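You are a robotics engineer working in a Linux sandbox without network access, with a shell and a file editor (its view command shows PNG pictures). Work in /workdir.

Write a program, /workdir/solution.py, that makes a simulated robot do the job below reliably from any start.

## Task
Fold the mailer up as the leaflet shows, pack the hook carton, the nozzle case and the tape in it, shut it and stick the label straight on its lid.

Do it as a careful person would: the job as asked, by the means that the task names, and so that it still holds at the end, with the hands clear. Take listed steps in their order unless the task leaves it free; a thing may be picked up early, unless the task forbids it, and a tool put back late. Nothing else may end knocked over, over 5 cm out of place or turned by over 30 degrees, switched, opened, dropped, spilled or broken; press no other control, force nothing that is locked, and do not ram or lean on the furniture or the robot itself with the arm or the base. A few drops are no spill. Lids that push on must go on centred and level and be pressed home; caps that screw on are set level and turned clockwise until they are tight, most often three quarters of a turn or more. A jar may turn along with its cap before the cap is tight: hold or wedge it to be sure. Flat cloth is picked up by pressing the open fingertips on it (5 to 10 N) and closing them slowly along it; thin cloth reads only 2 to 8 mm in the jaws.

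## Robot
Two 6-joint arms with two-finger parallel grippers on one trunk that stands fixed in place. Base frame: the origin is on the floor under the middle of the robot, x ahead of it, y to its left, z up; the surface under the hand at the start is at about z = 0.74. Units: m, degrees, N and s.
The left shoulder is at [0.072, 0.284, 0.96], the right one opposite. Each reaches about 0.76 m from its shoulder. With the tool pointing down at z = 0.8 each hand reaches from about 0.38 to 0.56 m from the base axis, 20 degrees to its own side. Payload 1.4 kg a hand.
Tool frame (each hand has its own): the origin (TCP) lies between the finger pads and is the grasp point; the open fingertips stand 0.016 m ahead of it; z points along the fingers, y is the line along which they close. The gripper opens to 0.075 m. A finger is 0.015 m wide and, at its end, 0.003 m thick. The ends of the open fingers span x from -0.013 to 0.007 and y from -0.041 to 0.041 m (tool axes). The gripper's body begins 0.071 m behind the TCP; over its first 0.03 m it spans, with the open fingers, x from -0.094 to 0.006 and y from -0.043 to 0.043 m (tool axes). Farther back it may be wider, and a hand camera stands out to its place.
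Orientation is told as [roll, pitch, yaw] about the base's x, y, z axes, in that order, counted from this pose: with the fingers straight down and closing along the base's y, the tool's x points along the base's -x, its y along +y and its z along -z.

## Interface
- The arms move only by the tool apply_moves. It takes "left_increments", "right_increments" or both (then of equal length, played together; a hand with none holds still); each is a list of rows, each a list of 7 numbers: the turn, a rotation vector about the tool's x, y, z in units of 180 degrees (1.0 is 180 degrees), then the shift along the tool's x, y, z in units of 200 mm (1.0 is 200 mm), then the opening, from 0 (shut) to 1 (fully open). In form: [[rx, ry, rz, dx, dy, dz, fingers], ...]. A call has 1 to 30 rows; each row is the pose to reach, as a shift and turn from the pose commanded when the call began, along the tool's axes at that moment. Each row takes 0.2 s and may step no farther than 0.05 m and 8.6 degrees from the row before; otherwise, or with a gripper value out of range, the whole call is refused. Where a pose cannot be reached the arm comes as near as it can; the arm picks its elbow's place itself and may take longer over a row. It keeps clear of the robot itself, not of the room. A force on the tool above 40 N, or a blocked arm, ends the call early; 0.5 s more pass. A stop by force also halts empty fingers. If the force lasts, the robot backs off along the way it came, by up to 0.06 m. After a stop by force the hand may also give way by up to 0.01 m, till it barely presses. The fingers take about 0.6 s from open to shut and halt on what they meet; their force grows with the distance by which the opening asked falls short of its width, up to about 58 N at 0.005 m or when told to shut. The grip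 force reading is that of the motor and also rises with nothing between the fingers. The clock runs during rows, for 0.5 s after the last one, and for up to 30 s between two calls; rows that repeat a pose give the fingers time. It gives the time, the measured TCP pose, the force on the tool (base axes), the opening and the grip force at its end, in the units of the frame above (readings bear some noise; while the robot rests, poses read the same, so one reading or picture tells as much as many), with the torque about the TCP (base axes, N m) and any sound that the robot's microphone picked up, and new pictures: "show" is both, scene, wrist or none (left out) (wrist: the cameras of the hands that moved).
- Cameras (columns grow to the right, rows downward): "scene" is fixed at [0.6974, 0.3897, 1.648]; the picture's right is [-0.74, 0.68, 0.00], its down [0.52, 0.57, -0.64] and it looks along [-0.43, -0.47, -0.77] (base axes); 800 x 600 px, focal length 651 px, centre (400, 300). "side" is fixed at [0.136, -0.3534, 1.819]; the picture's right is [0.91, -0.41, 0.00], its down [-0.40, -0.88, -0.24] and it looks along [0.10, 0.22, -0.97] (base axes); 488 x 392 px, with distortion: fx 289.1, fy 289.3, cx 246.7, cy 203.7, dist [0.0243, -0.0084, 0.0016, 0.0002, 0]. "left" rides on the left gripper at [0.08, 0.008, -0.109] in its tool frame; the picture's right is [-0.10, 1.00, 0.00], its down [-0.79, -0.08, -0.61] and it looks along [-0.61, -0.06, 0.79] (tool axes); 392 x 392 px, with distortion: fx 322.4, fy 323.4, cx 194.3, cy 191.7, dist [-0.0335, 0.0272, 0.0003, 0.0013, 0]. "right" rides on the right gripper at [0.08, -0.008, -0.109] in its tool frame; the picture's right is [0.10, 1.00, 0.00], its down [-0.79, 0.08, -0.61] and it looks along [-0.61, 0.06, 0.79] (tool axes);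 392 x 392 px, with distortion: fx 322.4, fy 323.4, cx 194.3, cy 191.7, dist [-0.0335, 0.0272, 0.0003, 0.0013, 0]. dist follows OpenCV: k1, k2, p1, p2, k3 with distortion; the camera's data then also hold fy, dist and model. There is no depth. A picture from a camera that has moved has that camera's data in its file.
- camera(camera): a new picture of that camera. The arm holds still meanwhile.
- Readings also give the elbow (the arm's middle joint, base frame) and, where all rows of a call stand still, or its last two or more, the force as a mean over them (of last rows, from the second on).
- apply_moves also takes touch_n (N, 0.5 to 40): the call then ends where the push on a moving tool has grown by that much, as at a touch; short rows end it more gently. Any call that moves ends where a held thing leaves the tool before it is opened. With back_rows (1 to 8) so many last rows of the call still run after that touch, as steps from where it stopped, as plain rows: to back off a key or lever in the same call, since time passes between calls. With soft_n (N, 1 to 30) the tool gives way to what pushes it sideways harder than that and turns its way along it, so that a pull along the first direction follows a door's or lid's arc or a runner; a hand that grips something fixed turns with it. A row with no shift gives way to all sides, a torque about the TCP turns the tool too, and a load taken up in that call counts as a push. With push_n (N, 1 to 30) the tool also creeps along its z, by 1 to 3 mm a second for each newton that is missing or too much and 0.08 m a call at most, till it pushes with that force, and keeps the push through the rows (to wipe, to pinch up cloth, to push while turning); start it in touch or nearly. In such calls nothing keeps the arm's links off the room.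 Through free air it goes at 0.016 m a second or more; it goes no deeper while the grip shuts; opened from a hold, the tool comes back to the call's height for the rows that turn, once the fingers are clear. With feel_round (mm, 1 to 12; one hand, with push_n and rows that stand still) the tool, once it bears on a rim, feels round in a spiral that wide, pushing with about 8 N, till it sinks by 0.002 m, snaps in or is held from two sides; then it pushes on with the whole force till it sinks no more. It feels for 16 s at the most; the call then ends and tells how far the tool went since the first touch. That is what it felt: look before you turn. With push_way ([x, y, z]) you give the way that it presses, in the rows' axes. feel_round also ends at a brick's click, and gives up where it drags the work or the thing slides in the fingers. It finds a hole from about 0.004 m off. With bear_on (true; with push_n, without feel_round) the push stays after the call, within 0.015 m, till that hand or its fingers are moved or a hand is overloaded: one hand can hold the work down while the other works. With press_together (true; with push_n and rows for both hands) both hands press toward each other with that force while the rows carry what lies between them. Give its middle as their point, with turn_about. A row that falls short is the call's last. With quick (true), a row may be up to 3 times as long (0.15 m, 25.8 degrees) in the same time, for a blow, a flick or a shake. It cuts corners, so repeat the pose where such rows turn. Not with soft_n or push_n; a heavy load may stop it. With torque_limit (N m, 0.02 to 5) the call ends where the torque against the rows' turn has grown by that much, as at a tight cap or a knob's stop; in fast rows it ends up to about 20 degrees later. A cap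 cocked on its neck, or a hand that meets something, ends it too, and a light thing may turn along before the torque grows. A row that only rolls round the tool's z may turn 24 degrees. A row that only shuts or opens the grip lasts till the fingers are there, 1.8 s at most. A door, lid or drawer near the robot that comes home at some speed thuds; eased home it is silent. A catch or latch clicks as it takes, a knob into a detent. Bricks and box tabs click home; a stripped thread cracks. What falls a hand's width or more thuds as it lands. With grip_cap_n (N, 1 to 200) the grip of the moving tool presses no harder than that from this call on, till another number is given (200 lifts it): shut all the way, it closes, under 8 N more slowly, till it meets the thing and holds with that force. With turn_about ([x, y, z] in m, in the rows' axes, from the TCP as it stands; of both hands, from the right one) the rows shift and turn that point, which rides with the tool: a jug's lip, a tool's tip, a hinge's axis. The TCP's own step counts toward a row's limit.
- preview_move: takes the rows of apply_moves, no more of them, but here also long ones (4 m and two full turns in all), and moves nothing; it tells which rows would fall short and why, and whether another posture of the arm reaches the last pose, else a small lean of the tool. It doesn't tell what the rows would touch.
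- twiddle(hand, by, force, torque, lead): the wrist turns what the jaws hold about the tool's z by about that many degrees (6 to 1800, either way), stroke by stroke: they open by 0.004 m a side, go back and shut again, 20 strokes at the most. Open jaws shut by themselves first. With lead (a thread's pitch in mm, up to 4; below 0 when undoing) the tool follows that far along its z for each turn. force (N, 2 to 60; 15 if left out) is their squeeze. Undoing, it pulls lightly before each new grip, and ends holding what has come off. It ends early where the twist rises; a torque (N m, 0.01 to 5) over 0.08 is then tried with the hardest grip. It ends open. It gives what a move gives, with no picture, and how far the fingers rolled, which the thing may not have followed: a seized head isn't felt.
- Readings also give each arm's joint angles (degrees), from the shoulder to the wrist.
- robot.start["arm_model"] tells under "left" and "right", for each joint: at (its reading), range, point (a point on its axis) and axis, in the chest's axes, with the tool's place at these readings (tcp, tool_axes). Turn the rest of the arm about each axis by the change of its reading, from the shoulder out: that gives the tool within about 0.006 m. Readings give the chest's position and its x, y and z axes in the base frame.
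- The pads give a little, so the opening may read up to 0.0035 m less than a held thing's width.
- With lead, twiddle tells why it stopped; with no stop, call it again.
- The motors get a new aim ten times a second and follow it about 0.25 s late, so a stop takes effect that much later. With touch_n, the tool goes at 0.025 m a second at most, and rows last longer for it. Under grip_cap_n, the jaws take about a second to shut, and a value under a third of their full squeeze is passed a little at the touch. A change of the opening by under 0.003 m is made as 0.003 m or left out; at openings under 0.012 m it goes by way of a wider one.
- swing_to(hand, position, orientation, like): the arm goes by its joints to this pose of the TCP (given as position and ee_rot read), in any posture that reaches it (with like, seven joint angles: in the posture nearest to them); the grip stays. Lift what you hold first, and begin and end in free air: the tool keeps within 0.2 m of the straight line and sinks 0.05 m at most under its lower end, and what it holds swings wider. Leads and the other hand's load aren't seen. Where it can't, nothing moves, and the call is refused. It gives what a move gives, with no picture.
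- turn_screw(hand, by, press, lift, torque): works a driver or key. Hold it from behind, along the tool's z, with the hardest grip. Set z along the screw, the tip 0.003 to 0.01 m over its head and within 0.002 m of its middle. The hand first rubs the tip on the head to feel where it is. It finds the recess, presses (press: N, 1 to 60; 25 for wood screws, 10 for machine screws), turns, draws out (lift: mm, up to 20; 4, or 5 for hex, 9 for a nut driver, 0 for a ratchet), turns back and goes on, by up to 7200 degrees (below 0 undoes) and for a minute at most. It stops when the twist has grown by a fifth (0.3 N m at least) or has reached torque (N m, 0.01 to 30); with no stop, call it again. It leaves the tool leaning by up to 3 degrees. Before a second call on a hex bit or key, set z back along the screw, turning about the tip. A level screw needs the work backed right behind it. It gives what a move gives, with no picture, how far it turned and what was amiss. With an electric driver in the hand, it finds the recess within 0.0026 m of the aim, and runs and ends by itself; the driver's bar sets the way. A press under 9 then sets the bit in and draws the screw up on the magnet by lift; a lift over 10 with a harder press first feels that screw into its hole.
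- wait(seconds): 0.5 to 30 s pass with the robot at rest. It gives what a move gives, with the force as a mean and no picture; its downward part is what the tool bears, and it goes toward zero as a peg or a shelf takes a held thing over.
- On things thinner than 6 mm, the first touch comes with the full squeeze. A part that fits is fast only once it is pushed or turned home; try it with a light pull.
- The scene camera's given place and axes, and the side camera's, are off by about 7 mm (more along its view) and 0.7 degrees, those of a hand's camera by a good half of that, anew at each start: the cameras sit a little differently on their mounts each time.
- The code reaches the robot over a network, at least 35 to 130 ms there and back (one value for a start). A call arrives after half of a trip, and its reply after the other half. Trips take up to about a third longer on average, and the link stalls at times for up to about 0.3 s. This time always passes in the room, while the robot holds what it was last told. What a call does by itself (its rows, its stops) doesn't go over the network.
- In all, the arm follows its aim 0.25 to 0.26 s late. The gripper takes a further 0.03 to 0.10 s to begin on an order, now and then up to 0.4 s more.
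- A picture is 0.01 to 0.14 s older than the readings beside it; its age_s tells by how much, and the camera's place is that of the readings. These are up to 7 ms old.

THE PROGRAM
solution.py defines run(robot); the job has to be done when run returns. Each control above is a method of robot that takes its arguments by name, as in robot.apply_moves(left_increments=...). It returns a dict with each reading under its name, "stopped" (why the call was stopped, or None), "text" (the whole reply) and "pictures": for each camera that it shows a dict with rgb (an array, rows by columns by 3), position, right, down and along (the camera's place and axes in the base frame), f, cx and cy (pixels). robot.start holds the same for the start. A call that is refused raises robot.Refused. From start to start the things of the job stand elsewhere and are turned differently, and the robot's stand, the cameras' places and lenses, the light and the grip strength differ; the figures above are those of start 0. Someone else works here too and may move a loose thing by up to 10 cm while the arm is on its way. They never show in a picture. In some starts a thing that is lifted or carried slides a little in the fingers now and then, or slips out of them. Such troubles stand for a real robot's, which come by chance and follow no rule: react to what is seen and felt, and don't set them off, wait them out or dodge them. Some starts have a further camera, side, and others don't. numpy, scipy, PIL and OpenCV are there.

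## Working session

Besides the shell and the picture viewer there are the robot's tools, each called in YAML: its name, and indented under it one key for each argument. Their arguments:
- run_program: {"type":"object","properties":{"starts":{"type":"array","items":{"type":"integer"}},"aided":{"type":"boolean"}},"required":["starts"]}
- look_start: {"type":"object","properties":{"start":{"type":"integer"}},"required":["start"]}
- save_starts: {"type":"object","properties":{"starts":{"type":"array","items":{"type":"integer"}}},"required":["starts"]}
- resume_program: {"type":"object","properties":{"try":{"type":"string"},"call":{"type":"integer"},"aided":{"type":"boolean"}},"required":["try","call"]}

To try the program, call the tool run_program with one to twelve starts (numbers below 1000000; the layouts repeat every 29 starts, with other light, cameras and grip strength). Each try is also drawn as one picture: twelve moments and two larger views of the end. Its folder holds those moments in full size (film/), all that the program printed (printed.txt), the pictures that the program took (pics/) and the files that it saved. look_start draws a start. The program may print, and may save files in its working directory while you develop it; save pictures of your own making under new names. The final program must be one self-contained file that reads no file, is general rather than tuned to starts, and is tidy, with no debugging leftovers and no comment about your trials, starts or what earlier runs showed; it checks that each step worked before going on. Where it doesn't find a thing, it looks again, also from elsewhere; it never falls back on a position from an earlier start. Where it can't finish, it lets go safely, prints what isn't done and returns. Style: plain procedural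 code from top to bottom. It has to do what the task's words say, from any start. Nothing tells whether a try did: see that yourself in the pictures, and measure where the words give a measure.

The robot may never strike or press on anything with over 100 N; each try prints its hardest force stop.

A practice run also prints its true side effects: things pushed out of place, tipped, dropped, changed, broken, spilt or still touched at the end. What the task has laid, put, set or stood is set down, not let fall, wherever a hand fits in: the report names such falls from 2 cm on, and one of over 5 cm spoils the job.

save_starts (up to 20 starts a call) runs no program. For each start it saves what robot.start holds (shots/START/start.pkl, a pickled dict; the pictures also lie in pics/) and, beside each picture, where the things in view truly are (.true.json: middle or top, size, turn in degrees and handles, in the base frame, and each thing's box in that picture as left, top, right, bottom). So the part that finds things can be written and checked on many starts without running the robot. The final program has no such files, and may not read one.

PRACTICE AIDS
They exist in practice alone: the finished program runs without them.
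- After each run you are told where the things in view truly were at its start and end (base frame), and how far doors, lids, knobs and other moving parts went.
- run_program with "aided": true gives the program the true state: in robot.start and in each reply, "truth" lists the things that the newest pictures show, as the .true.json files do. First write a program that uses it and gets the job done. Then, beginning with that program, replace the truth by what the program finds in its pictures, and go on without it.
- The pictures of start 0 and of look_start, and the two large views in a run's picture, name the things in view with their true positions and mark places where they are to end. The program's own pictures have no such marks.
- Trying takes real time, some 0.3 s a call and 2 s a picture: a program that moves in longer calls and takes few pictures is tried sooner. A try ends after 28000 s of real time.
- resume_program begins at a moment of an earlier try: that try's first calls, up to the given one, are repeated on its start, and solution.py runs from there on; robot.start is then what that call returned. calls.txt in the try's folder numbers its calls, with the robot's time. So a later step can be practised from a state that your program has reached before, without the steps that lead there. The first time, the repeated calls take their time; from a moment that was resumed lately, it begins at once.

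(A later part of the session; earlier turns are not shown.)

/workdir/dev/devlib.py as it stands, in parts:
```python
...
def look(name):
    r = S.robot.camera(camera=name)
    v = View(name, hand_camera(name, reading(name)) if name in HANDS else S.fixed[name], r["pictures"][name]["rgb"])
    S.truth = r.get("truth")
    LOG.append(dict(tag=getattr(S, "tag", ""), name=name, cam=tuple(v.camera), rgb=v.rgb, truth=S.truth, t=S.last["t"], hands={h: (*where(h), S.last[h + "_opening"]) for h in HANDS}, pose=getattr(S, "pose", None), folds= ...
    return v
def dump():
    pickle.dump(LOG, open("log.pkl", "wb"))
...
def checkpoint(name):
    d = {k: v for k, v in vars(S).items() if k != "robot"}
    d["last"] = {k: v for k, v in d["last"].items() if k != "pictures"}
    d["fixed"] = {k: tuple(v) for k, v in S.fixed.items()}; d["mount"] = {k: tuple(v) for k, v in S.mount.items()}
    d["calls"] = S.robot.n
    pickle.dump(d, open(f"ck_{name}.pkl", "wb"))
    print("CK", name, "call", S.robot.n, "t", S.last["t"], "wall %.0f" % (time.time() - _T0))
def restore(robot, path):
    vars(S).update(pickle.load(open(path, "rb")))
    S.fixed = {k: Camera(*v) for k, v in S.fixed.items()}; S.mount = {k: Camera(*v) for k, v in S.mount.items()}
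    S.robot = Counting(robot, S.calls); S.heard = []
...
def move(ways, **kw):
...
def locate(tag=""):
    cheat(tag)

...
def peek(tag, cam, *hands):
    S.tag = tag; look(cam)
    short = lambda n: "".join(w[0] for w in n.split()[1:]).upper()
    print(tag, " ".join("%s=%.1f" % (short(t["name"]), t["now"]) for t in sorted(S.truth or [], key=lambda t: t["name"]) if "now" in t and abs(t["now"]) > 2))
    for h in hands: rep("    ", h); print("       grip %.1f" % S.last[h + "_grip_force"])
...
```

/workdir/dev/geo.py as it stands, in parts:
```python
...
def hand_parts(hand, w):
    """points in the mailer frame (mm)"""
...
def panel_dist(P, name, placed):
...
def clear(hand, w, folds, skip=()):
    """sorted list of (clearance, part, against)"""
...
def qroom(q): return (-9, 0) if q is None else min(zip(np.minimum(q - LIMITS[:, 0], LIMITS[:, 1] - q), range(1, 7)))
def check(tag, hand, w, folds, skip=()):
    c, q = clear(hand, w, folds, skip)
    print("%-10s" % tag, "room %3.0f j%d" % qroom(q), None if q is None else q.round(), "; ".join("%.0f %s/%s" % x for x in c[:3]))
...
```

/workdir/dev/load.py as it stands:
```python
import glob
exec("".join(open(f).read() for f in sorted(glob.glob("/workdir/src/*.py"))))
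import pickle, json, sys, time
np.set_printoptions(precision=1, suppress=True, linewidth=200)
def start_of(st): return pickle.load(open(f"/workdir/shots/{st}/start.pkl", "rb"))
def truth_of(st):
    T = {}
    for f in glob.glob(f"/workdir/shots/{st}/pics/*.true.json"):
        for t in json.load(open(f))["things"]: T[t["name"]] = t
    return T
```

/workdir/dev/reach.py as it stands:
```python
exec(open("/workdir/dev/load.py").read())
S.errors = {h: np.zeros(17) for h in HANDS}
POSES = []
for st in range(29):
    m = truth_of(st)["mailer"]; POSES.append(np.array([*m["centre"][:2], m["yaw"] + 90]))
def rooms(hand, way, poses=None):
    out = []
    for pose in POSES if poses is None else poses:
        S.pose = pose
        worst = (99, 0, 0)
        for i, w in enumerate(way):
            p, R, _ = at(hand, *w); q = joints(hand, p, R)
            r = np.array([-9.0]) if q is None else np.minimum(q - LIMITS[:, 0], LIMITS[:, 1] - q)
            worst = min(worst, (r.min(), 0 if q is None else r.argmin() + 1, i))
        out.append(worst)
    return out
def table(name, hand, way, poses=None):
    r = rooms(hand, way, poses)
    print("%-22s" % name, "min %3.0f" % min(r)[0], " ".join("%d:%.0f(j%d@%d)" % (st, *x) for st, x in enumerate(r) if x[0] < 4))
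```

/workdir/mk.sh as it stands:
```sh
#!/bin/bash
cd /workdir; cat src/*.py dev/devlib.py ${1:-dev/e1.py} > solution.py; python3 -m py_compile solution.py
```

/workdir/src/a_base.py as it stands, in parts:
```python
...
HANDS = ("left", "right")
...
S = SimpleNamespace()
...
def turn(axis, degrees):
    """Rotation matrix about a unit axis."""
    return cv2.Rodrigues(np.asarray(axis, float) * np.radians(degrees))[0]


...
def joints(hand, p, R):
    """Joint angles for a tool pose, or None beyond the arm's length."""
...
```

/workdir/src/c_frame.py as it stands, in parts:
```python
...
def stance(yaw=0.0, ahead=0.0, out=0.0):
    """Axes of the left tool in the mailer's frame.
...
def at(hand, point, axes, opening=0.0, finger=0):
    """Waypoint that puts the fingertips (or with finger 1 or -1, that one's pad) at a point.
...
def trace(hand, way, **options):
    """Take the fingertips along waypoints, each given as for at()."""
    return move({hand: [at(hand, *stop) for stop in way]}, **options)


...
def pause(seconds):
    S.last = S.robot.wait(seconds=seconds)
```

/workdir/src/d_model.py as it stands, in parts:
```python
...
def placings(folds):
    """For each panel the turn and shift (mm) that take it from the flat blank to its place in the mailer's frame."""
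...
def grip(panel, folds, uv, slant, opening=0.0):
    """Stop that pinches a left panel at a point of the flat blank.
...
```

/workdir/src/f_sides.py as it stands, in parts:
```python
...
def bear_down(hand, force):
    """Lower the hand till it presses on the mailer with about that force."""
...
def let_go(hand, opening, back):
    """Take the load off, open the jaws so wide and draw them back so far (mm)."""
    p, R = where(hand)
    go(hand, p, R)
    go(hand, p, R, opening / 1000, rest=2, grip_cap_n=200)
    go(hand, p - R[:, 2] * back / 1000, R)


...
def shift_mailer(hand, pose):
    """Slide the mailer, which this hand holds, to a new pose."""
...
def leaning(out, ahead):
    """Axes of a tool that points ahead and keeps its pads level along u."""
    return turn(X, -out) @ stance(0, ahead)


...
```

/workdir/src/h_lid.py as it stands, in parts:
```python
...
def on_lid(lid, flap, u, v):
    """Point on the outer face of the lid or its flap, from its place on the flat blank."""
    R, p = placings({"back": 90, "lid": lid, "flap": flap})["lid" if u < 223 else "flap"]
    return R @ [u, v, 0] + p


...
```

View /workdir/v/a.png

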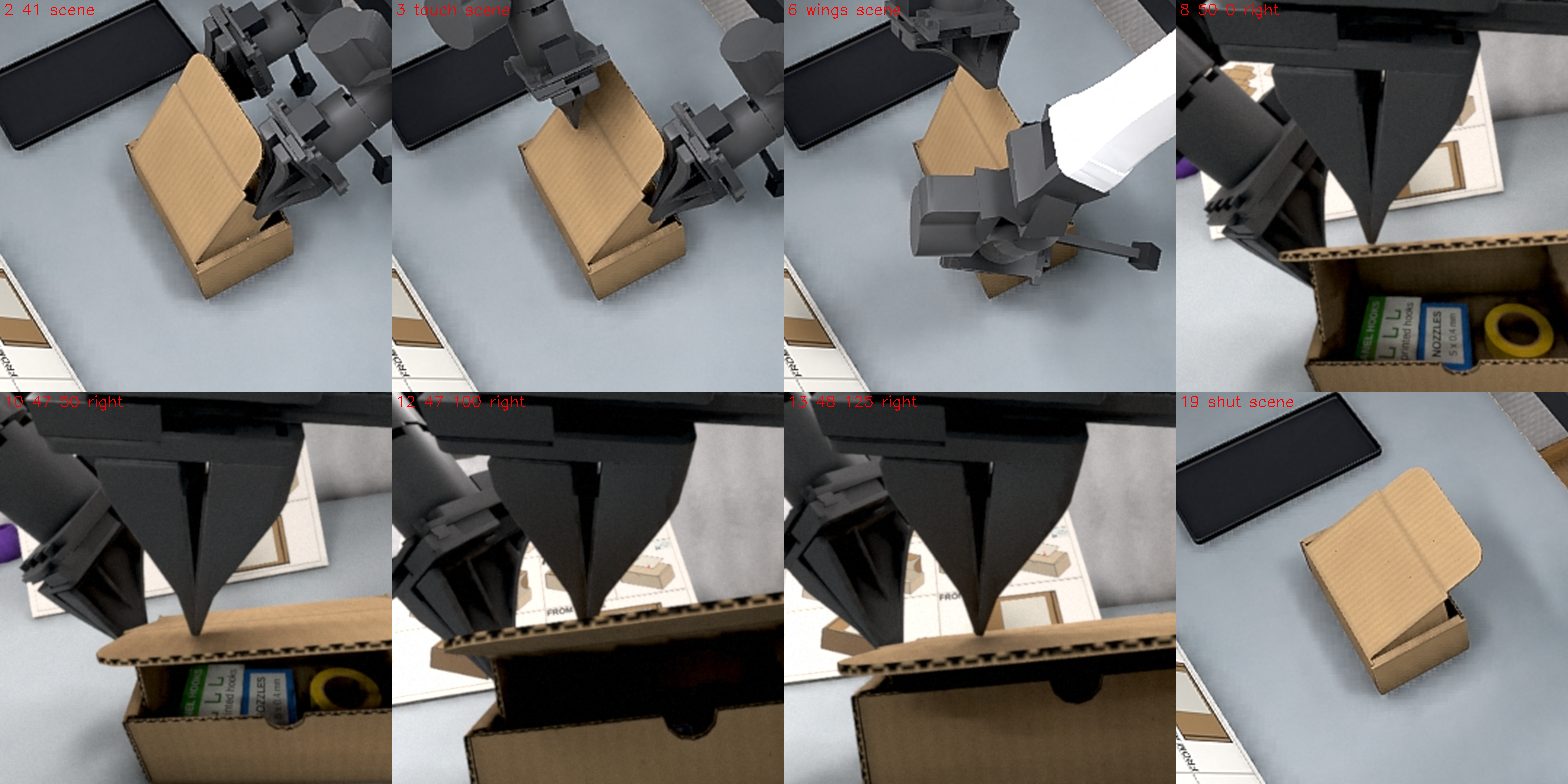

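```bash
cd /workdir && cat > dev/e3.py <<'EOF'
def run(robot):
    restore(robot, "/workdir/runs/083_start28/ck_j.pkl")
    locate()
    axes = stance(-90, 0, 30)
    trace("right", [((15, 45, 175), axes), (on_lid(30, 0, 200, 30), axes)])
    trace("right", [(on_lid(lid, 0, 200, 30), axes) for lid in (45, 60, 68, 76)], step=0.015)
    peek("76", "right", "right")
    trace("right", [((5, 40, 160), axes), ((-60, 10, 215), stance(0, 5, 15)), ((-120, -10, 190), stance(0, 0, 12))])
    locate("pressed"); checkpoint("j2")
    lid0 = S.folds["lid"]
    def stop(lid, flap, ahead, off=0, d=18):
        R, p = placings({"back": S.folds["back"], "lid": lid, "flap": flap})["flap"]
        axes = leaning(8, ahead)
        return R @ [282.8, -25, 1.5] + p - axes @ [-7 - 0.84 * d - off, 0, -d + 0.84 * off], axes
    a0 = lid0 - 60
    trace("right", [stop(lid0, 0, a0, 12)])
    peek("near", "right", "right")
    for lid, flap, ahead in ((lid0, 0, a0), (lid0 + 2, 20, a0), (lid0 + 2, 35, a0 + 4), (lid0 + 1, 50, a0 + 10), (lid0, 65, a0 + 15), (lid0 - 2, 80, a0 + 22), (lid0 - 5, 95, a0 + 28), (lid0 - 10, 110, a0 + 34)):
        trace("right", [stop(lid, flap, ahead)], step=0.006)
        peek("%d %d" % (lid, flap), "right", "right")
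        if flap in (35, 80): look("scene")
    trace("right", [stop(lid, flap, ahead, 45)], step=0.02)
    locate("creased"); checkpoint("j3")
    dump()
EOF
./mk.sh dev/e3.py
```

```text
(no output)
```

resume_program:
  try: "083_start28"
  call: 331
  aided: true

```text
start 28: the program ran to its end; ended at 456 s after 31 calls; force stops 0; side effects: order box left side is still touched; picture: runs/084_start28/film.png
truly, at the start (base frame, m): mailer middle [0.33, 0.002, 0.741], turned -86.0 degrees; hook carton middle [0.574, -0.285, 0.752], turned -83.0 degrees; mailer inside top [0.334, 0.002, 0.743], turned -86.0 degrees; nozzle case middle [0.494, -0.289, 0.752], turned -93.0 degrees; tape middle [0.414, -0.293, 0.752], turned 93.0 degrees; label middle [0.349, 0.374, 0.815], turned -88.0 degrees; mailer left outer wall middle [0.321, 0.127, 0.741], turned to -0.0 degrees (shut 90.0, open 0.0); mailer left wall top middle [0.319, 0.163, 0.741], turned to 0.0 degrees (shut 90.0, open 0.0); mailer left back ear middle [0.407, 0.121, 0.741], turned to 0.0 degrees (shut 90.0, open 0.0); mailer left front ear middle [0.237, 0.109, 0.741], turned to -0.0 degrees (shut 90.0, open 0.0); mailer left inner wall middle [0.316, 0.198, 0.741], turned to 0.0 degrees (shut 90.0, open 0.0); mailer back wall middle [0.416, 0.007, 0.741], turned to -0.0 degrees (shut 90.0, open 0.0); mailer front wall middle [0.244, -0.004, 0.741], turned to 0.0 degrees (shut 90.0, open 0.0); mailer left lid wing middle [0.494, 0.119, 0.741], turned to 0.0 degrees (shut 90.0, open 0.0); mailer lid middle [0.501, 0.013, 0.741], turned to -0.0 degrees (shut 90.0, open 0.0); mailer right outer wall middle [0.338, -0.124, 0.741], turned to -0.0 degrees (shut 90.0, open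 0.0)
truly, at the end (base frame, m): mailer middle [0.505, -0.019, 0.741], turned -88.0 degrees; nozzle case middle [0.505, -0.007, 0.751], turned -2.0 degrees; tape middle [0.51, -0.066, 0.751], turned 95.0 degrees; label middle [0.349, 0.374, 0.815], turned -88.0 degrees; mailer left wall top middle [0.503, 0.071, 0.807], turned to 80.6 degrees (shut 90.0, open 0.0); mailer left lid wing middle [0.501, 0.064, 0.816], turned to 88.3 degrees (shut 90.0, open 0.0); mailer left outer wall middle [0.503, 0.075, 0.774], turned to 89.6 degrees (shut 90.0, open 0.0); mailer left inner wall middle [0.503, 0.068, 0.776], turned to 98.7 degrees (shut 90.0, open 0.0); mailer lid middle [0.516, -0.018, 0.836], turned to 56.5 degrees (shut 90.0, open 0.0); mailer front wall middle [0.451, -0.02, 0.774], turned to 89.5 degrees (shut 90.0, open 0.0); mailer tuck flap middle [0.448, -0.02, 0.88], turned to 1.4 degrees (shut 90.0, open 0.0); mailer back wall middle [0.56, -0.017, 0.774], turned to 89.6 degrees (shut 90.0, open 0.0); mailer right lid wing middle [0.505, -0.101, 0.816], turned to 88.3 degrees (shut 90.0, open 0.0); mailer right wall top middle [0.508, -0.109, 0.807], turned to 81.2 degrees (shut 90.0, open 0.0); mailer right inner wall middle [0.508, -0.105, 0.776], turned to 98.1 degrees (shut 90.0, open 0.0); mailer right outer wall middle [0.508, -0.112, 0.774], turned to 89.6 degrees (shut 90.0, open 0.0)
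truly, parts that move: mailer left outer wall turns from 90 (shut) to 0 (open) degrees: -0 at the start, -0 to 90.4 on the way, 89.6 at the end; mailer left wall top turns from 90 (shut) to 0 (open) degrees: 0 at the start, 0 to 80.6 on the way, 80.6 at the end; mailer left back ear turns from 90 (shut) to 0 (open) degrees: 0 at the start, 0 to 0 on the way, 0 at the end; mailer left front ear turns from 90 (shut) to 0 (open) degrees: -0 at the start, -0 to -0 on the way, -0 at the end; mailer left inner wall turns from 90 (shut) to 0 (open) degrees: 0 at the start, 0 to 98.8 on the way, 98.7 at the end; mailer back wall turns from 90 (shut) to 0 (open) degrees: -0 at the start, -0 to 91.2 on the way, 89.6 at the end; mailer front wall turns from 90 (shut) to 0 (open) degrees: 0 at the start, 0 to 89.5 on the way, 89.5 at the end; mailer left lid wing turns from 90 (shut) to 0 (open) degrees: 0 at the start, -4.1 to 90.3 on the way, 88.3 at the end
back=91 lid=31 RBE=90? RW=87 front=89 LBE=90? LW=88?
76 BW=91.2 FW=89.4 LOW=90.4 LWT=80.5 L=71.9 RIW=98.2 RLW=88.7 ROW=89.6 RWT=81.1
     r tip [-17.1 -27.4  92.1] lag [7.6 2.6 4.9] rot [ 0.7 -2.   0.4] F [ 1.6 -1.2  2.6] op 0.0 
       grip 44.1
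pressed t442 moved [ 0. -1.] 0 tilt 0 LFE=90? LO=90 LT=80 LI=99? RFE=90? RO=90 RT=81 RI=98 back=91 lid=47 RBE=90? RW=88 front=89 LBE=90? LW=88?
CK j2 call 339 t 442.4 wall 95
ROOM right [1]
near BW=91.2 FW=89.4 LIW=98.8 LLW=88.8 LOW=90.4 LWT=80.5 L=47.1 RLW=88.1 RWT=81.1
     r tip [-106.6   24.5  177.5] lag [-1.5 -0.5  2.4] rot [-0.1 -0.4 -0.2] F [-6.  -4.5 -1.9] op 0.0 
       grip 43.2
ROOM right [1]
47 0 BW=91.2 FW=89.4 LIW=98.8 LLW=88.8 LOW=90.4 LWT=80.5 L=47.0 RLW=88.1 RWT=81.1
     r tip [-96.1  26.6 164.2] lag [-0.5 -0.1  1.4] rot [ 0.1 -0.4 -0.2] F [3.3 3.7 0.9] op 0.0 
       grip 43.7
49 20 BW=91.2 FW=89.4 LIW=98.8 LLW=88.9 LOW=90.4 LWT=80.5 L=54.7 RIW=98.2 RLW=88.3 RWT=81.1 TF=3.4
     r tip [-112.7   26.8  142.8] lag [-3.1  0.   2.4] rot [ 0.3  0.6 -0.2] F [-1.9 -1.4  0.9] op 0.0 
       grip 43.7
49 35 BW=91.2 FW=89.4 LIW=98.8 LLW=88.9 LOW=90.4 LWT=80.5 L=60.2 RIW=98.2 RLW=88.4 ROW=89.6 RWT=81.1 TF=4.0
     r tip [-119.5   27.1  127.4] lag [-7.5  0.1  4. ] rot [0.6 1.7 0. ] F [2.9 4.1 3. ] op 0.0 
       grip 42.8
48 50 BW=91.0 FW=89.4 LIW=98.8 LLW=88.9 LOW=90.3 LWT=80.5 L=65.0 RIW=98.2 RLW=88.6 ROW=89.6 RWT=81.1 TF=4.8
     r tip [-120.4   23.6  111.9] lag [-11.8  -3.8   4.2] rot [-0.4  2.9  0.2] F [0.4 2.4 1.7] op 0.0 
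       grip 43.6
47 65 BW=90.5 FW=89.4 LOW=89.8 L=70.3 RIW=98.2 ROW=89.6 RWT=81.1 TF=5.6
     r tip [-117.6   19.5   96.6] lag [-15.8  -8.1   3.4] rot [-1.6  3.4  0.5] F [1.9 3.5 2.1] op 0.0 
       grip 43.8
45 80 BW=90.0 FW=89.5 LOW=89.7 L=74.8 RIW=98.2 ROW=89.6 RWT=81.1 TF=5.6
     r tip [-101.7   21.3   82.3] lag [-11.6  -6.7   0.6] rot [-1.2  2.4  0.4] F [1.  2.3 1.5] op 0.0 
       grip 43.6
42 95 BW=89.9 FW=89.5 LOW=89.6 L=77.5 RIW=98.2 ROW=89.6 RWT=81.1 TF=5.3
     r tip [-89.4  19.3  73. ] lag [-13.9  -8.9  -1.4] rot [-2.   3.   0.4] F [-0.5 -0.5  1.7] op 0.0 
       grip 43.8
37 110 BW=89.1 FW=89.5 LIW=98.7 LLW=89.0 LOW=90.1 LWT=80.6 L=78.8 RIW=98.1 RLW=88.8 ROW=89.6 RWT=81.2 TF=4.2
     r tip [-70.7  20.6  70.1] lag [-13.   -7.8  -2.5] rot [-2.1  2.6  0.4] F [-0.9 -0.6  1.2] op 0.0 
       grip 43.7
creased t456 moved [52.1 -2.5] 4 tilt 0 LFE=90? LO=90 LT=81 LI=99 RFE=90? RO=90 RT=81 RI=98 back=90 lid=56 RBE=90? RW=88 front=90 LBE=90? LW=88
CK j3 call 362 t 456.0 wall 127
```

```bash
cd /workdir && python3 dev/show.py 084 && python3 dev/show.py 084 "[5,7,8,9,11,12,13,16]" 392 4
```

```text
[(0, '', 'scene'), (1, '', 'side'), (2, '76', 'right'), (3, 'pressed', 'scene'), (4, 'pressed', 'side'), (5, 'near', 'right'), (6, '47 0', 'right'), (7, '49 20', 'right'), (8, '49 35', 'right'), (9, '49 35', 'scene'), (10, '48 50', 'right'), (11, '47 65', 'right'), (12, '45 80', 'right'), (13, '45 80', 'scene'), (14, '42 95', 'right'), (15, '37 110', 'right'), (16, 'creased', 'scene'), (17, 'creased', 'side')]
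```

View /workdir/v/a.png

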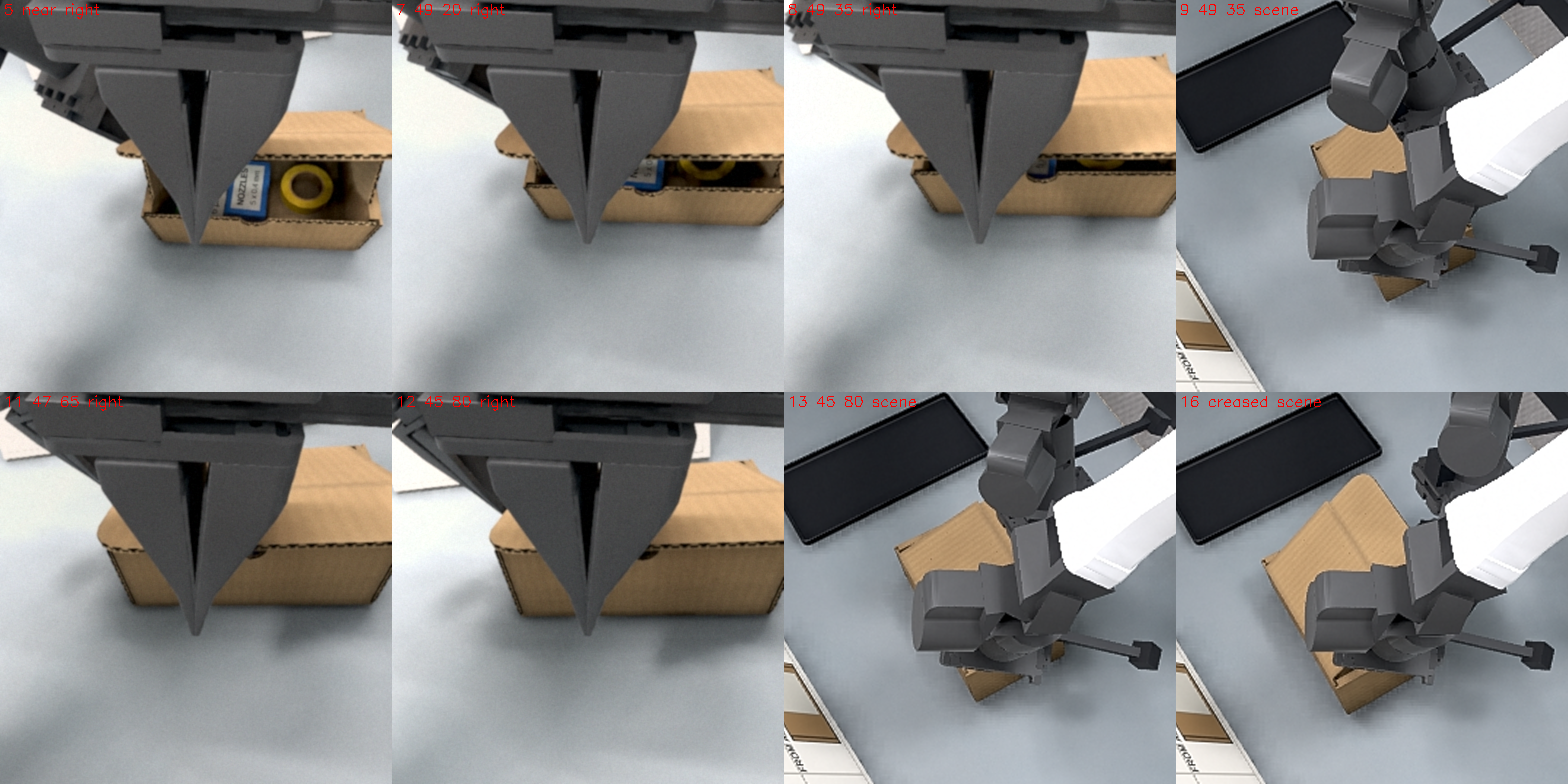

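```bash
cd /workdir && grep -v "grip " runs/082_start28/printed.txt | cut -c1-150 | sed 's/LIW=[0-9.]* //; s/RIW=[0-9.]* //; s/LWT=[0-9.]* //; s/RWT=[0-9.]* *//; s/LOW=[0-9.]* //; s/ROW=[0-9.]* *//' | tail -42; ls runs/082_start28; python3 dev/show.py 082
```

```text
wings t428 moved [-23.7  -7. ] -13 tilt 0 LFE=90? LO=90 LT=80 LI=99? RFE=90? RO=90 RT=81 RI=98 back=91 lid=83 RBE=90? RW=89 front=89 LBE=90? LW=89
CK j call 327 t 427.8 wall 77
propped BW=91.2 FW=89.4 LLW=89.0 L=87.2 RLW=89.0 TF=2.9
     l tip [-90.   -9.4  74.2] lag [0.4 0.6 1.7] rot [ 0.  -0.3  0. ] F [-0.6 -0.1  2.3] op 0.0 
     r tip [ 58.9 -20.9  48.1] lag [-1.1 -0.9  0.1] rot [-0.1  0.1  0.1] F [ 3.5  3.  -1.4] op 0.0 
87 32 BW=91.1 FW=90.6 LLW=89.0 L=87.1 RLW=89.0 TF=30.4
     l tip [-84.4  -9.3  56.5] lag [1.6 0.7 4.3] rot [ 0.5 -1.   0.2] F [-3.4  2.4  7.6] op 0.0 
     r tip [ 60.5 -20.4  48.3] lag [ 0.5 -0.4  0.3] rot [ 0.  -0.2  0.2] F [ 2.7  2.1 -1.2] op 0.0 
85 55 BW=91.2 FW=91.2 LLW=89.0 L=86.7 RLW=89.0 TF=43.6
     l tip [-76.6  -8.4  50.6] lag [0.4 1.6 5.2] rot [ 0.8 -1.   0.3] F [-6.4  2.2  6.7] op 0.0 
     r tip [ 62.7 -20.   48.7] lag [ 2.7 -0.   0.7] rot [ 0.  -0.8  0.1] F [ 3.   1.9 -0.6] op 0.0 
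82 70 BW=91.2 FW=91.2 LLW=89.0 L=86.6 RLW=89.0 TF=46.0
     l tip [-71.   -7.9  49.9] lag [-1.4  2.1  3.9] rot [ 0.8 -0.3  0.3] F [-7.2  1.8  5.9] op 0.0 
     r tip [ 66.6 -19.5  48.9] lag [6.6 0.5 0.9] rot [ 0.2 -1.8 -0.1] F [ 3.2  0.8 -1.2] op 0.0 
77 82 BW=91.2 FW=91.2 LLW=89.0 L=86.6 RLW=89.0 TF=45.5
     l tip [-67.6  -7.   51.8] lag [-4.   3.  -0.9] rot [0.8 0.7 0.1] F [-4.4  0.3  0.8] op 0.0 
     r tip [ 69.  -19.2  49.5] lag [9.  0.8 1.5] rot [ 0.2 -2.3 -0.1] F [ 3.6  0.3 -1.1] op 0.0 
70 92 BW=91.2 FW=91.1 LLW=89.0 L=87.0 RLW=89.0 TF=35.4
     l tip [-64.   -6.5  59.7] lag [-6.1  3.5 -4.4] rot [ 0.8  1.4 -0. ] F [-2.4  0.7  0.1] op 0.0 
     r tip [ 70.3 -18.8  49.7] lag [10.3  1.2  1.7] rot [ 0.2 -2.6 -0. ] F [ 3.3 -0.1 -1.3] op 0.0 
60 106 BW=91.2 FW=91.0 LLW=88.9 L=84.3 RLW=88.9 TF=23.1
     l tip [-49.3  -9.4  78.3] lag [-1.7  0.6 -1.5] rot [0.1 0.5 0. ] F [-1.7  2.5 -0.8] op 0.0 
     r tip [ 68.3 -19.5  49.5] lag [8.3 0.5 1.5] rot [ 0.1 -2.2  0. ] F [2.4 1.5 0.8] op 0.0 
52 125 BW=91.2 FW=90.9 LLW=88.8 L=77.8 RLW=88.8 TF=22.3
     l tip [-33.3 -10.   91.1] lag [-1.3 -0.   0.6] rot [-0.   0.   0.1] F [-1.9  1.7  1.2] op 0.0 
     r tip [ 65.8 -19.9  49. ] lag [5.8 0.1 1. ] rot [ 0.1 -1.6  0.1] F [ 2.2  0.5 -0.2] op 0.0 
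58 122 BW=91.2 FW=90.9 LLW=88.9 L=80.6 RLW=88.9 TF=22.3
     l tip [-33.8 -11.1  85.9] lag [ 2.3 -1.1  4.5] rot [-0.4 -0.9  0.2] F [-1.8  3.5  3.7] op 0.0 
     r tip [ 65.1 -20.   49.4] lag [ 5.1 -0.   1.4] rot [ 0.1 -1.4  0.1] F [2.5 0.8 0.5] op 0.0 
64 120 BW=91.2 FW=90.8 LLW=89.0 L=85.5 RLW=89.0 TF=22.3
     l tip [-34.5 -11.1  77.5] lag [ 4.1 -1.1  5.7] rot [-0.3 -1.1  0.1] F [ 0.7 -0.9  4.2] op 0.0 
     r tip [ 65.  -20.   49.3] lag [ 5.  -0.   1.3] rot [ 0.1 -1.4  0.1] F [ 2.8  1.  -0.5] op 0.0 
out BW=91.2 FW=90.8 LLW=88.6 L=68.7 RLW=88.6 TF=22.2
     l tip [-69.9  -9.8 138.8] lag [ 0.1  0.2 -1.2] rot [ 0.2  0.1 -0.1] F [ 0.3  0.6 -1. ] op 0.0 
     r tip [ 62.8 -20.9  48.9] lag [ 2.8 -0.9  0.9] rot [-0.1 -0.9  0.2] F [ 1.6  1.9 -0.8] op 0.0 
tucked t451 moved [3.9 0.9] -5 tilt 0 LFE=90? LO=90 LT=80 LI=99? RFE=90? RO=90 RT=81 RI=98? back=91 lid=69 flap=22 RBE=90? RW=89 front=91 LBE=90? LW=8
shut BW=91.2 FW=90.7 LLW=89.0 L=87.5 RLW=89.0 TF=19.9
     l tip [-34.4   1.1  72.6] lag [1.1 1.1 5.1] rot [-0.  -0.5 -0.2] F [1.7 0.7 8.7] op 0.0 
pressed BW=91.2 FW=90.7 LLW=89.0 L=87.5 RLW=89.0 TF=19.8
     l tip [-34.4   1.1  72.6] lag [1.1 1.1 5.1] rot [-0.  -0.5 -0.2] F [1.7 0.7 8.7] op 0.0 
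shut t461 moved [0. 0.] 0 tilt 0 LFE=90? LO=90 LT=80 LI=99 RFE=90? RO=90 RT=81 RI=98 back=91 lid=68 flap=20 RBE=90? RW=89 front=91 LBE=90? LW=89
CK k call 364 t 461.0 wall 137
calls.txt
ck_j.pkl
ck_k.pkl
film
film.png
log.pkl
pics
printed.txt
solution.py
[(0, '', 'scene'), (1, '', 'side'), (2, '41', 'scene'), (3, '46', 'scene'), (4, 'touch', 'scene'), (5, 'free', 'scene'), (6, 'wings', 'scene'), (7, 'wings', 'side'), (8, 'propped', 'scene'), (9, '87 32', 'left'), (10, '85 55', 'left'), (11, '82 70', 'left'), (12, '77 82', 'left'), (13, '70 92', 'left'), (14, '60 106', 'left'), (15, '52 125', 'left'), (16, '58 122', 'left'), (17, '64 120', 'left'), (18, 'out', 'left'), (19, 'tucked', 'scene'), (20, 'tucked', 'side'), (21, 'shut', 'left'), (22, 'pressed', 'left'), (23, 'shut', 'scene'), (24, 'shut', 'side')]
```

```bash
cd /workdir && cat > dev/t7.py <<'EOF'
exec(open("/workdir/dev/geo.py").read())
BOX = {"front": 90, "back": 90}
for h in HANDS: BOX.update({h + " outer": 90, h + " top": 81, h + " inner": 98, h + " front ear": 90, h + " back ear": 90})
def fl(lid, flap, slant, flip=False, op=0):
    p, A, o = grip("flap", {**BOX, "lid": lid, "flap": flap}, (250, 52), slant, op)
    return p, A @ turn(Z, 180) if flip else A, o
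for hand in ("right",):
  for flip in (False, True):
    for slant in (10, 20, 30, 40, 50):
        for back in (-35, -45, -55):
            path = [(0, 0), (back * .3, 30), (back * .6, 70), (back * .85, 110), (back, 143), (back * .5, 90), (0, 78)]
            out = []
            for pose in [(0.42, -0.05, 0), (0.44, 0, 0), (0.44, 0.05, 0), (0.46, -0.05, 0), (0.47, 0.0, 0), (0.44, 0, -15), (0.44, 0, 15)]:
                S.pose = np.array(pose)
                r = min((*qroom(joints(hand, *at(hand, *fl(l, f, slant, flip))[:2])), i) for i, (l, f) in enumerate(path))
                out.append("%4.0f(j%d@%d)" % r)
            print(flip, slant, back, *out)
EOF
python3 dev/t7.py
```

```text
False 10 -35  -16(j4@4)   -6(j4@4)   -1(j4@4)   -8(j4@4)   -0(j4@4)  -13(j4@4)  -15(j4@4)
False 10 -45   -5(j4@4)    2(j4@4)    5(j4@4)    2(j4@4)    8(j4@4)   -8(j4@4)   -9(j0@0)
False 10 -55    6(j4@4)   10(j4@4)   12(j4@6)    9(j5@0)   12(j5@0)   -2(j4@4)   -9(j0@0)
False 20 -35  -23(j4@4)  -14(j4@4)   -9(j4@4)  -15(j4@4)   -9(j4@4)  -21(j4@4)  -13(j4@4)
False 20 -45  -12(j4@4)   -5(j4@4)   -1(j4@4)   -4(j4@4)    1(j4@4)  -13(j4@4)   -2(j4@0)
False 20 -55    1(j4@4)    6(j4@4)    8(j4@4)    8(j4@4)   11(j4@4)   -5(j4@4)   -2(j4@0)
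False 30 -35  -29(j4@4)  -20(j4@4)  -15(j4@4)  -21(j4@4)  -14(j4@4)  -26(j4@4)  -16(j4@4)
False 30 -45  -17(j4@4)   -9(j4@4)   -5(j4@4)   -9(j4@4)   -4(j4@4)  -17(j4@4)   -2(j4@4)
False 30 -55   -4(j4@4)    2(j4@4)    6(j4@4)    4(j4@4)    8(j4@4)   -6(j4@4)    0(j4@0)
False 40 -35  -33(j4@4)  -24(j4@4)  -18(j4@4)  -25(j4@4)  -18(j4@4)  -29(j4@4)  -20(j4@4)
False 40 -45  -21(j4@4)  -13(j4@4)   -8(j4@4)  -13(j4@4)   -7(j4@4)  -18(j4@4)   -7(j3@0)
False 40 -55   -7(j4@4)    0(j4@4)    4(j4@4)    1(j4@4)    6(j4@4)   -6(j4@4)   -7(j3@0)
False 50 -35  -36(j4@4)  -26(j4@4)  -20(j4@4)  -27(j4@4)  -21(j4@4)  -30(j4@4)  -22(j4@4)
False 50 -45  -23(j4@4)  -14(j4@4)   -9(j4@4)  -15(j4@4)   -9(j4@4)  -18(j4@4)   -9(j4@4)
False 50 -55   -8(j4@4)   -0(j4@4)    4(j4@4)   -0(j4@4)    5(j4@4)   -4(j4@4)   -9(j0@0)
True 10 -35    0(j4@4)  -11(j6@0)  -28(j6@0)    8(j5@0)   -9(j6@0)  -40(j6@0)   -9(j0@0)
True 10 -45    8(j5@0)  -11(j6@0)  -28(j6@0)    8(j5@0)   -9(j6@0)  -40(j6@0)   -9(j0@0)
True 10 -55    8(j5@0)  -11(j6@0)  -28(j6@0)    8(j5@0)   -9(j6@0)  -40(j6@0)   -9(j0@0)
True 20 -35   -8(j4@4)    1(j4@4)   -9(j6@0)    0(j4@4)    7(j4@4)  -24(j6@0)    2(j4@0)
True 20 -45    4(j4@4)    5(j6@0)   -9(j6@0)   12(j4@4)    7(j6@0)  -24(j6@0)    2(j4@0)
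True 20 -55   16(j4@4)    5(j6@0)   -9(j6@0)   18(j5@0)    7(j6@0)  -24(j6@0)    2(j4@0)
True 30 -35  -15(j4@4)   -7(j4@4)   -3(j4@4)   -7(j4@4)   -1(j4@4)  -16(j4@4)   -2(j4@4)
True 30 -45   -3(j4@4)    4(j4@4)   -1(j6@0)    5(j4@4)    9(j4@4)  -14(j6@0)    6(j4@0)
True 30 -55   10(j4@4)   11(j6@0)   -1(j6@0)   18(j4@4)   12(j6@0)  -14(j6@0)    6(j4@0)
True 40 -35  -22(j4@4)  -14(j4@4)  -10(j4@4)  -14(j4@4)   -8(j4@4)  -23(j4@4)   -7(j4@4)
True 40 -45   -9(j4@4)   -3(j4@4)    1(j4@4)   -1(j4@4)    3(j4@4)  -13(j4@4)    6(j4@0)
True 40 -55    5(j4@4)   10(j4@4)    3(j6@0)   12(j4@4)   13(j6@0)   -9(j6@0)    6(j4@0)
True 50 -35  -28(j4@4)  -20(j4@4)  -16(j4@4)  -19(j4@4)  -14(j4@4)  -29(j4@4)  -13(j4@4)
True 50 -45  -15(j4@4)   -8(j4@4)   -4(j4@4)   -6(j4@4)   -2(j4@4)  -17(j4@4)    1(j4@4)
True 50 -55   -0(j4@4)    5(j4@4)    4(j6@0)    7(j4@4)   11(j4@4)   -7(j6@0)    3(j4@0)
```

```bash
cd /workdir && cat > dev/t8.py <<'EOF'
exec(open("/workdir/dev/t7.py").read().split("for hand in")[0])
S.pose = np.array([0.45, -0.03, 0])
for flip, slant, back in ((True, 32, -50), (False, 15, -52)):
    for l, f in [(0, 0), (back * .3, 30), (back * .6, 70), (back * .85, 110), (back, 143), (back * .5, 90), (5, 78)]:
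        check("%d %d" % (l, f), "right", fl(l, f, slant, flip), {**BOX, "lid": l, "flap": f}, ("flap",))
def wg(lid, bend, uv, slant, op=0):
    return grip("left wing", {**BOX, "lid": lid, "left wing": bend}, uv, slant, op)
for pose in ((0.46, 0, 0),):
  S.pose = np.array(pose)
  for uv in ((172, 118), (165, 120), (180, 120)):
    for slant in (35, 42, 48, 55):
        s = ""
        for lid in (22, 30):
            s += " room%d %3.0f j%d" % (lid, *qroom(joints("left", *at("left", *wg(lid, 90, uv, slant))[:2])))
        for flap in (65, 76, 86):
            P = hand_parts("left", wg(25, 90, uv, slant, 3))[0]
            s += "  f%d %.1f" % (flap, min(panel_dist(Q, "flap", placings({**BOX, "lid": 25, "flap": flap})) for Q in P.values()))
        c, q = clear("left", wg(30, 90, uv, slant, 3), {**BOX, "lid": 30, "left wing": 90, "right wing": 90, "flap": -30}, ("wing",))
        print(uv, slant, s, "; ".join("%.0f %s/%s" % x for x in c[:3]))
EOF
python3 dev/t8.py
```

```text
0 0        room  18 j6 [  5.  42.  81.  48.  32. 100.] 17 finger/lid; 23 finger/right wing; 42 house/right wing
-15 30     room  19 j6 [ 5. 41. 87. 30. 34. 99.] 17 finger/lid; 22 finger/right wing; 40 house/right wing
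-30 70     room  21 j6 [  5.  39. 101.  -6.  36.  97.] 16 finger/lid; 18 finger/right wing; 33 house/right wing
-42 110    room  25 j6 [  5.  47. 109. -46.  37.  93.] 7 finger/right wing; 12 finger/lid; 19 house/right wing
-50 143    room   9 j4 [  5.  61. 106. -79.  37.  90.] 0 finger/right wing; 3 finger/lid; 4 house/right wing
-25 90     room  24 j6 [  6.  40. 116. -44.  37.  94.] 12 finger/right wing; 16 finger/lid; 28 house/right wing
5 78       room  11 j4 [  7.  39. 133. -77.  39.  91.] 16 finger/lid; 16 finger/right wing; 31 house/right wing
0 0        room  14 j5 [  7.  37.  85.  34.  16. -65.] 20 finger/lid; 33 finger/right wing; 46 cam/right wing
-15 30     room  16 j5 [  7.  35.  92.  18.  18. -68.] 20 finger/lid; 31 finger/right wing; 46 cam/right wing
-31 70     room  18 j5 [  7.  34. 107. -15.  20. -74.] 19 finger/lid; 28 finger/right wing; 51 house/right wing
-44 110    room  20 j5 [  7.  42. 116. -52.  22. -82.] 16 finger/lid; 21 finger/right wing; 25 house/right wing
-52 143    room   6 j4 [  7.  58. 114. -82.  22. -90.] 1 house/right wing; 8 finger/lid; 8 finger/right wing
-26 90     room  20 j5 [  8.  35. 123. -50.  22. -81.] 19 finger/lid; 26 finger/right wing; 42 house/right wing
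5 78       room   5 j4 [  9.  37. 140. -83.  24. -87.] 19 finger/lid; 27 finger/right wing; 48 house/right wing
(172, 118) 35  room22  22 j4 room30  -1 j4  f65 0.0  f76 0.0  f86 0.0 -5 cam/table; 12 arm/body; 18 finger/left top
(172, 118) 42  room22  37 j3 room30  18 j4  f65 0.0  f76 0.0  f86 0.0 13 cam/table; 19 finger/left top; 20 finger/left inner
(172, 118) 48  room22  41 j3 room30  33 j4  f65 0.0  f76 0.0  f86 0.0 19 finger/left top; 20 finger/left inner; 22 finger/left outer
(172, 118) 55  room22  47 j3 room30  39 j3  f65 0.0  f76 0.0  f86 0.0 19 finger/left top; 21 finger/left inner; 22 finger/left outer
(165, 120) 35  room22  21 j4 room30  -2 j4  f65 1.7  f76 0.0  f86 0.0 -12 cam/table; 11 finger/left top; 13 finger/left inner
(165, 120) 42  room22  37 j3 room30  16 j4  f65 0.0  f76 0.0  f86 0.0 6 cam/table; 12 finger/left top; 13 finger/left inner
(165, 120) 48  room22  41 j3 room30  31 j4  f65 0.0  f76 0.0  f86 0.0 12 finger/left top; 13 finger/left inner; 15 finger/left outer
(165, 120) 55  room22  46 j3 room30  39 j3  f65 0.0  f76 0.0  f86 0.0 12 finger/left top; 14 finger/left inner; 15 finger/left outer
(180, 120) 35  room22  24 j4 room30  -0 j4  f65 0.0  f76 0.0  f86 0.0 1 cam/table; 8 arm/body; 24 finger/left top
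(180, 120) 42  room22  36 j3 room30  19 j4  f65 0.0  f76 0.0  f86 0.0 19 cam/table; 21 arm/body; 25 finger/left top
(180, 120) 48  room22  40 j3 room30  34 j3  f65 0.0  f76 0.0  f86 0.0 25 finger/left top; 26 finger/left inner; 28 finger/left outer
(180, 120) 55  room22  46 j3 room30  38 j3  f65 0.0  f76 0.0  f86 0.0 25 finger/left top; 27 finger/left inner; 27 finger/lid
```

```bash
cd /workdir && cat > dev/t9.py <<'EOF'
exec(open("/workdir/dev/t7.py").read().split("for hand in")[0])
S.pose = np.array([0.45, -0.03, 0])
def fl(lid, flap, slant=35, op=0, uv=(254, 50)):
    p, A, o = grip("flap", {**BOX, "lid": lid, "flap": flap}, uv, slant, op)
    return p, A @ turn(Z, 180), o
hold = ((-12, 90, 45), leaning(0, 44), 9)
for l, f in [(0, 0), (-15, 30), (-30, 70), (-44, 110), (-53, 141), (-30, 100), (8, 78)]:
    F = {**BOX, "lid": l, "flap": f}
    check("%d %d" % (l, f), "right", fl(l, f), F, ("flap",)); check("  hold", "left", hold, F, ("outer", "inner", "top", "front ear", "back ear")); print("   gap", gap(hold, fl(l, f)))
def wg(lid, bend, uv, slant, op=0):
    return grip("left wing", {**BOX, "lid": lid, "left wing": bend}, uv, slant, op)
S.pose = np.array([0.45, 0, 0])
for uv, slant in (((172, 120), 30), ((176, 120), 25), ((176, 120), 18), ((170, 120), 35)):
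    for bend in (0, 45, 80, 90, 97):
        w = wg(0, bend, uv, slant, 3); P = hand_parts("left", w)[0]
        s = " ".join("f%d %.1f" % (flap, min(panel_dist(Q, "flap", placings({**BOX, "lid": 0, "flap": flap})) for Q in P.values())) for flap in (70, 78, 86))
        c, q = clear("left", w, {**BOX, "lid": 0, "left wing": bend, "right wing": bend, "flap": -30}, ("wing",))
        print(uv, slant, bend, "room %3.0f j%d" % qroom(q), s, "; ".join("%.0f %s/%s" % x for x in c[:2]), "gap %.0f %s %s" % gap(w, w))
EOF
python3 dev/t9.py
```

```text
0 0        room  18 j6 [  6.  41.  80.  51.  35. 100.] 23 finger/lid; 29 finger/right wing; 48 house/right wing
  hold     room  55 j3 [ 40.  30. 120.  -6. 117.  31.] 8 finger/front; 37 finger/base; 43 house/left outer
   gap (np.float64(113.76269014599991), 'house', 'finger')
-15 30     room  19 j6 [ 6. 39. 87. 32. 37. 99.] 22 finger/lid; 27 finger/right wing; 45 house/right wing
  hold     room  55 j3 [ 40.  30. 120.  -6. 117.  31.] 8 finger/front; 37 finger/base; 43 house/left outer
   gap (np.float64(121.9417478227662), 'house', 'finger')
-30 70     room  21 j6 [  6.  37. 103.  -5.  39.  97.] 21 finger/lid; 23 finger/right wing; 37 house/right wing
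  hold     room  55 j3 [ 40.  30. 120.  -6. 117.  31.] 8 finger/front; 37 finger/base; 43 house/left outer
   gap (np.float64(126.46961195132289), 'house', 'finger')
-44 110    room  24 j6 [  6.  45. 112. -45.  41.  94.] 11 finger/right wing; 17 finger/lid; 22 house/right wing
  hold     room  55 j3 [ 40.  30. 120.  -6. 117.  31.] 8 finger/front; 37 finger/base; 43 house/left outer
   gap (np.float64(124.85428065534339), 'arm', 'cam')
-53 141    room  13 j4 [  6.  58. 109. -75.  41.  90.] 0 finger/right wing; 7 house/right wing; 7 finger/lid
  hold     room  55 j3 [ 40.  30. 120.  -6. 117.  31.] 8 finger/front; 37 finger/base; 43 house/left outer
   gap (np.float64(136.42628975086197), 'house', 'cam')
-30 100    room  25 j6 [  6.  41. 119. -52.  41.  93.] 15 finger/right wing; 20 finger/lid; 27 house/right wing
  hold     room  55 j3 [ 40.  30. 120.  -6. 117.  31.] 8 finger/front; 37 finger/base; 43 house/left outer
   gap (np.float64(118.04821716467215), 'arm', 'cam')
8 78       room   4 j4 [  8.  40. 138. -84.  43.  91.] 21 finger/lid; 22 finger/right wing; 35 house/right wing
  hold     room  55 j3 [ 40.  30. 120.  -6. 117.  31.] 0 house/flap; 8 finger/front; 25 finger/flap
   gap (np.float64(93.30115272675062), 'house', 'finger')
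(172, 120) 30 0 room  28 j5 f70 51.5 f78 51.5 f86 51.5 34 finger/lid; 52 finger/flap gap 233 finger finger
(172, 120) 30 45 room  42 j3 f70 34.9 f78 33.5 f86 32.4 33 finger/lid; 48 finger/left top gap 197 house house
(172, 120) 30 80 room  41 j3 f70 10.4 f78 7.6 f86 6.2 33 finger/lid; 44 finger/left top gap 103 house house
(172, 120) 30 90 room  46 j3 f70 3.3 f78 0.4 f86 0.0 33 finger/lid; 44 finger/left top gap 53 arm arm
(172, 120) 30 97 room  48 j5 f70 0.6 f78 0.0 f86 0.0 32 finger/lid; 45 finger/left top gap 5 arm arm
(176, 120) 25 0 room  23 j5 f70 52.4 f78 52.4 f86 52.4 35 finger/lid; 53 finger/flap gap 234 finger finger
(176, 120) 25 45 room  38 j3 f70 37.8 f78 36.1 f86 34.7 33 finger/lid; 51 finger/left top gap 207 finger finger
(176, 120) 25 80 room  37 j3 f70 14.3 f78 10.9 f86 8.6 33 finger/lid; 48 finger/left top gap 107 house house
(176, 120) 25 90 room  42 j3 f70 7.7 f78 3.5 f86 1.2 33 finger/lid; 48 finger/flap gap 57 arm arm
(176, 120) 25 97 room  44 j5 f70 4.1 f78 0.4 f86 0.0 32 finger/lid; 46 finger/flap gap 6 arm arm
(176, 120) 18 0 room  16 j5 f70 54.8 f78 54.8 f86 54.8 35 finger/lid; 55 finger/flap gap 236 finger finger
(176, 120) 18 45 room  33 j3 f70 43.1 f78 40.6 f86 38.5 34 finger/lid; 51 finger/left top gap 209 finger finger
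(176, 120) 18 80 room  32 j3 f70 21.3 f78 16.9 f86 13.5 34 finger/lid; 48 finger/left top gap 112 house house
(176, 120) 18 90 room  37 j3 f70 15.4 f78 10.1 f86 6.1 34 finger/lid; 48 finger/left top gap 64 arm arm
(176, 120) 18 97 room  40 j5 f70 11.8 f78 6.5 f86 2.3 33 finger/lid; 48 finger/left top gap 10 arm arm
(170, 120) 35 0 room  34 j5 f70 49.0 f78 49.0 f86 49.0 33 finger/lid; 49 finger/flap gap 232 finger finger
(170, 120) 35 45 room  47 j3 f70 30.8 f78 30.0 f86 29.4 32 finger/lid; 46 finger/left top gap 182 house house
(170, 120) 35 80 room  46 j3 f70 5.8 f78 4.0 f86 3.8 32 finger/lid; 43 finger/left top gap 99 house house
(170, 120) 35 90 room  51 j3 f70 0.0 f78 0.0 f86 0.0 32 finger/lid; 43 finger/left top gap 50 arm arm
(170, 120) 35 97 room  51 j5 f70 0.0 f78 0.0 f86 0.0 31 finger/lid; 42 finger/flap gap 5 arm arm
```

```bash
cd /workdir && cp src/h_lid.py dev/h_lid_old.py && cat > src/h_lid.py <<'EOF'
# ---------------------------------------------------------------- the lid

def on_lid(lid, flap, u, v):
    """Point on the outer face of the lid or its flap, from its place on the flat blank."""
    R, p = placings({"back": 90, "lid": lid, "flap": flap})["lid" if u < 223 else "flap"]
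    return R @ [u, v, 0] + p


def take_side(hand):
    """Pinch a finished side wall from above."""
    axes = leaning(0, 48)
    trace(hand, [((-40, 110, 150), axes, 26), ((-25, 90, 100), axes, 26)])
    trace(hand, [((-6, 90, 46), axes, 26)], step=0.015)
    trace(hand, [((-6, 90, 46), axes, 0)], rest=3, grip_cap_n=200)


def crease_flap():
    """Pinch the flap and fold it right over, so that it springs back to about square.

    The lid is tipped back meanwhile, as the hand cannot point upward.
    """
    def stop(lid, flap, opening=0, back=0):
        point, axes, _ = grip("flap", {"back": 90, "lid": lid, "flap": flap}, (254, 50), 35)
        return point - back * axes[:, 2], axes @ turn(Z, 180), opening

    lid = S.folds["back"] + S.folds["lid"] - 90
    trace("right", [stop(lid, 0, 45, 75), stop(lid, 0, 45, 45)])
    trace("right", [stop(lid, 0, 45)], step=0.02)
    trace("right", [stop(lid, 0)], rest=3, grip_cap_n=200)
    peek("pinched", "scene", *HANDS)
    for state in ((-15, 30), (-30, 70), (-44, 110), (-53, 135), (-55, 146)):
        trace("right", [stop(*state)], swing=5)
        peek("%d %d" % state, "scene", *HANDS)
    pause(4)
    trace("right", [stop(-44, 115), stop(-25, 90), stop(0, 80)], swing=5)
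    peek("back", "scene", *HANDS)
    trace("right", [stop(0, 80, 24)], rest=2)
    trace("right", [stop(-4, 80, 24, 55)])


def crease_wings():
    """Pinch both wings and fold them square; they spring half way back."""
    def both(*states, **options):
        stops = []
        for bend, opening, back in states:
            point, axes, _ = grip("left wing", {"back": 90, "lid": lid, "left wing": bend}, (176, 120), 22)
            stops.append((point - back * axes[:, 2], axes, opening))
        move({hand: [at(hand, *stop) for stop in stops] for hand in HANDS}, **options)

    lid = S.folds["back"] + S.folds["lid"] - 90
    both((-5, 45, 50))
    both((-5, 45, 0), step=0.02)
    both((-5, 0, 0), rest=3, grip_cap_n=200)
    lid = 0
    both(*[(bend, 0, 0) for bend in np.linspace(0, 91, 8)])
    peek("square", "scene", *HANDS)
    pause(3)
    lid = 6
    both((70, 0, 0), (48, 0, 0))
    both((48, 24, 0), rest=2)
    both((48, 24, 45))
EOF
cat > dev/e3.py <<'EOF'
def run(robot):
    restore(robot, "/workdir/runs/078_start28/ck_i.pkl")
    locate(); S.folds.setdefault("lid", 0)
    take_side("left"); shift_mailer("left", (0.45, -0.03, 0)); bear_down("left", 25); locate("shifted")
    crease_flap(); locate("flap"); 
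    let_go("left", 26, 70); trace("left", [((-40, 170, 150), leaning(20, 40), 26)]); locate("free"); checkpoint("j")
    crease_wings(); locate("wings"); checkpoint("k")
    dump()
EOF
./mk.sh dev/e3.py
```

```text
(no output)
```

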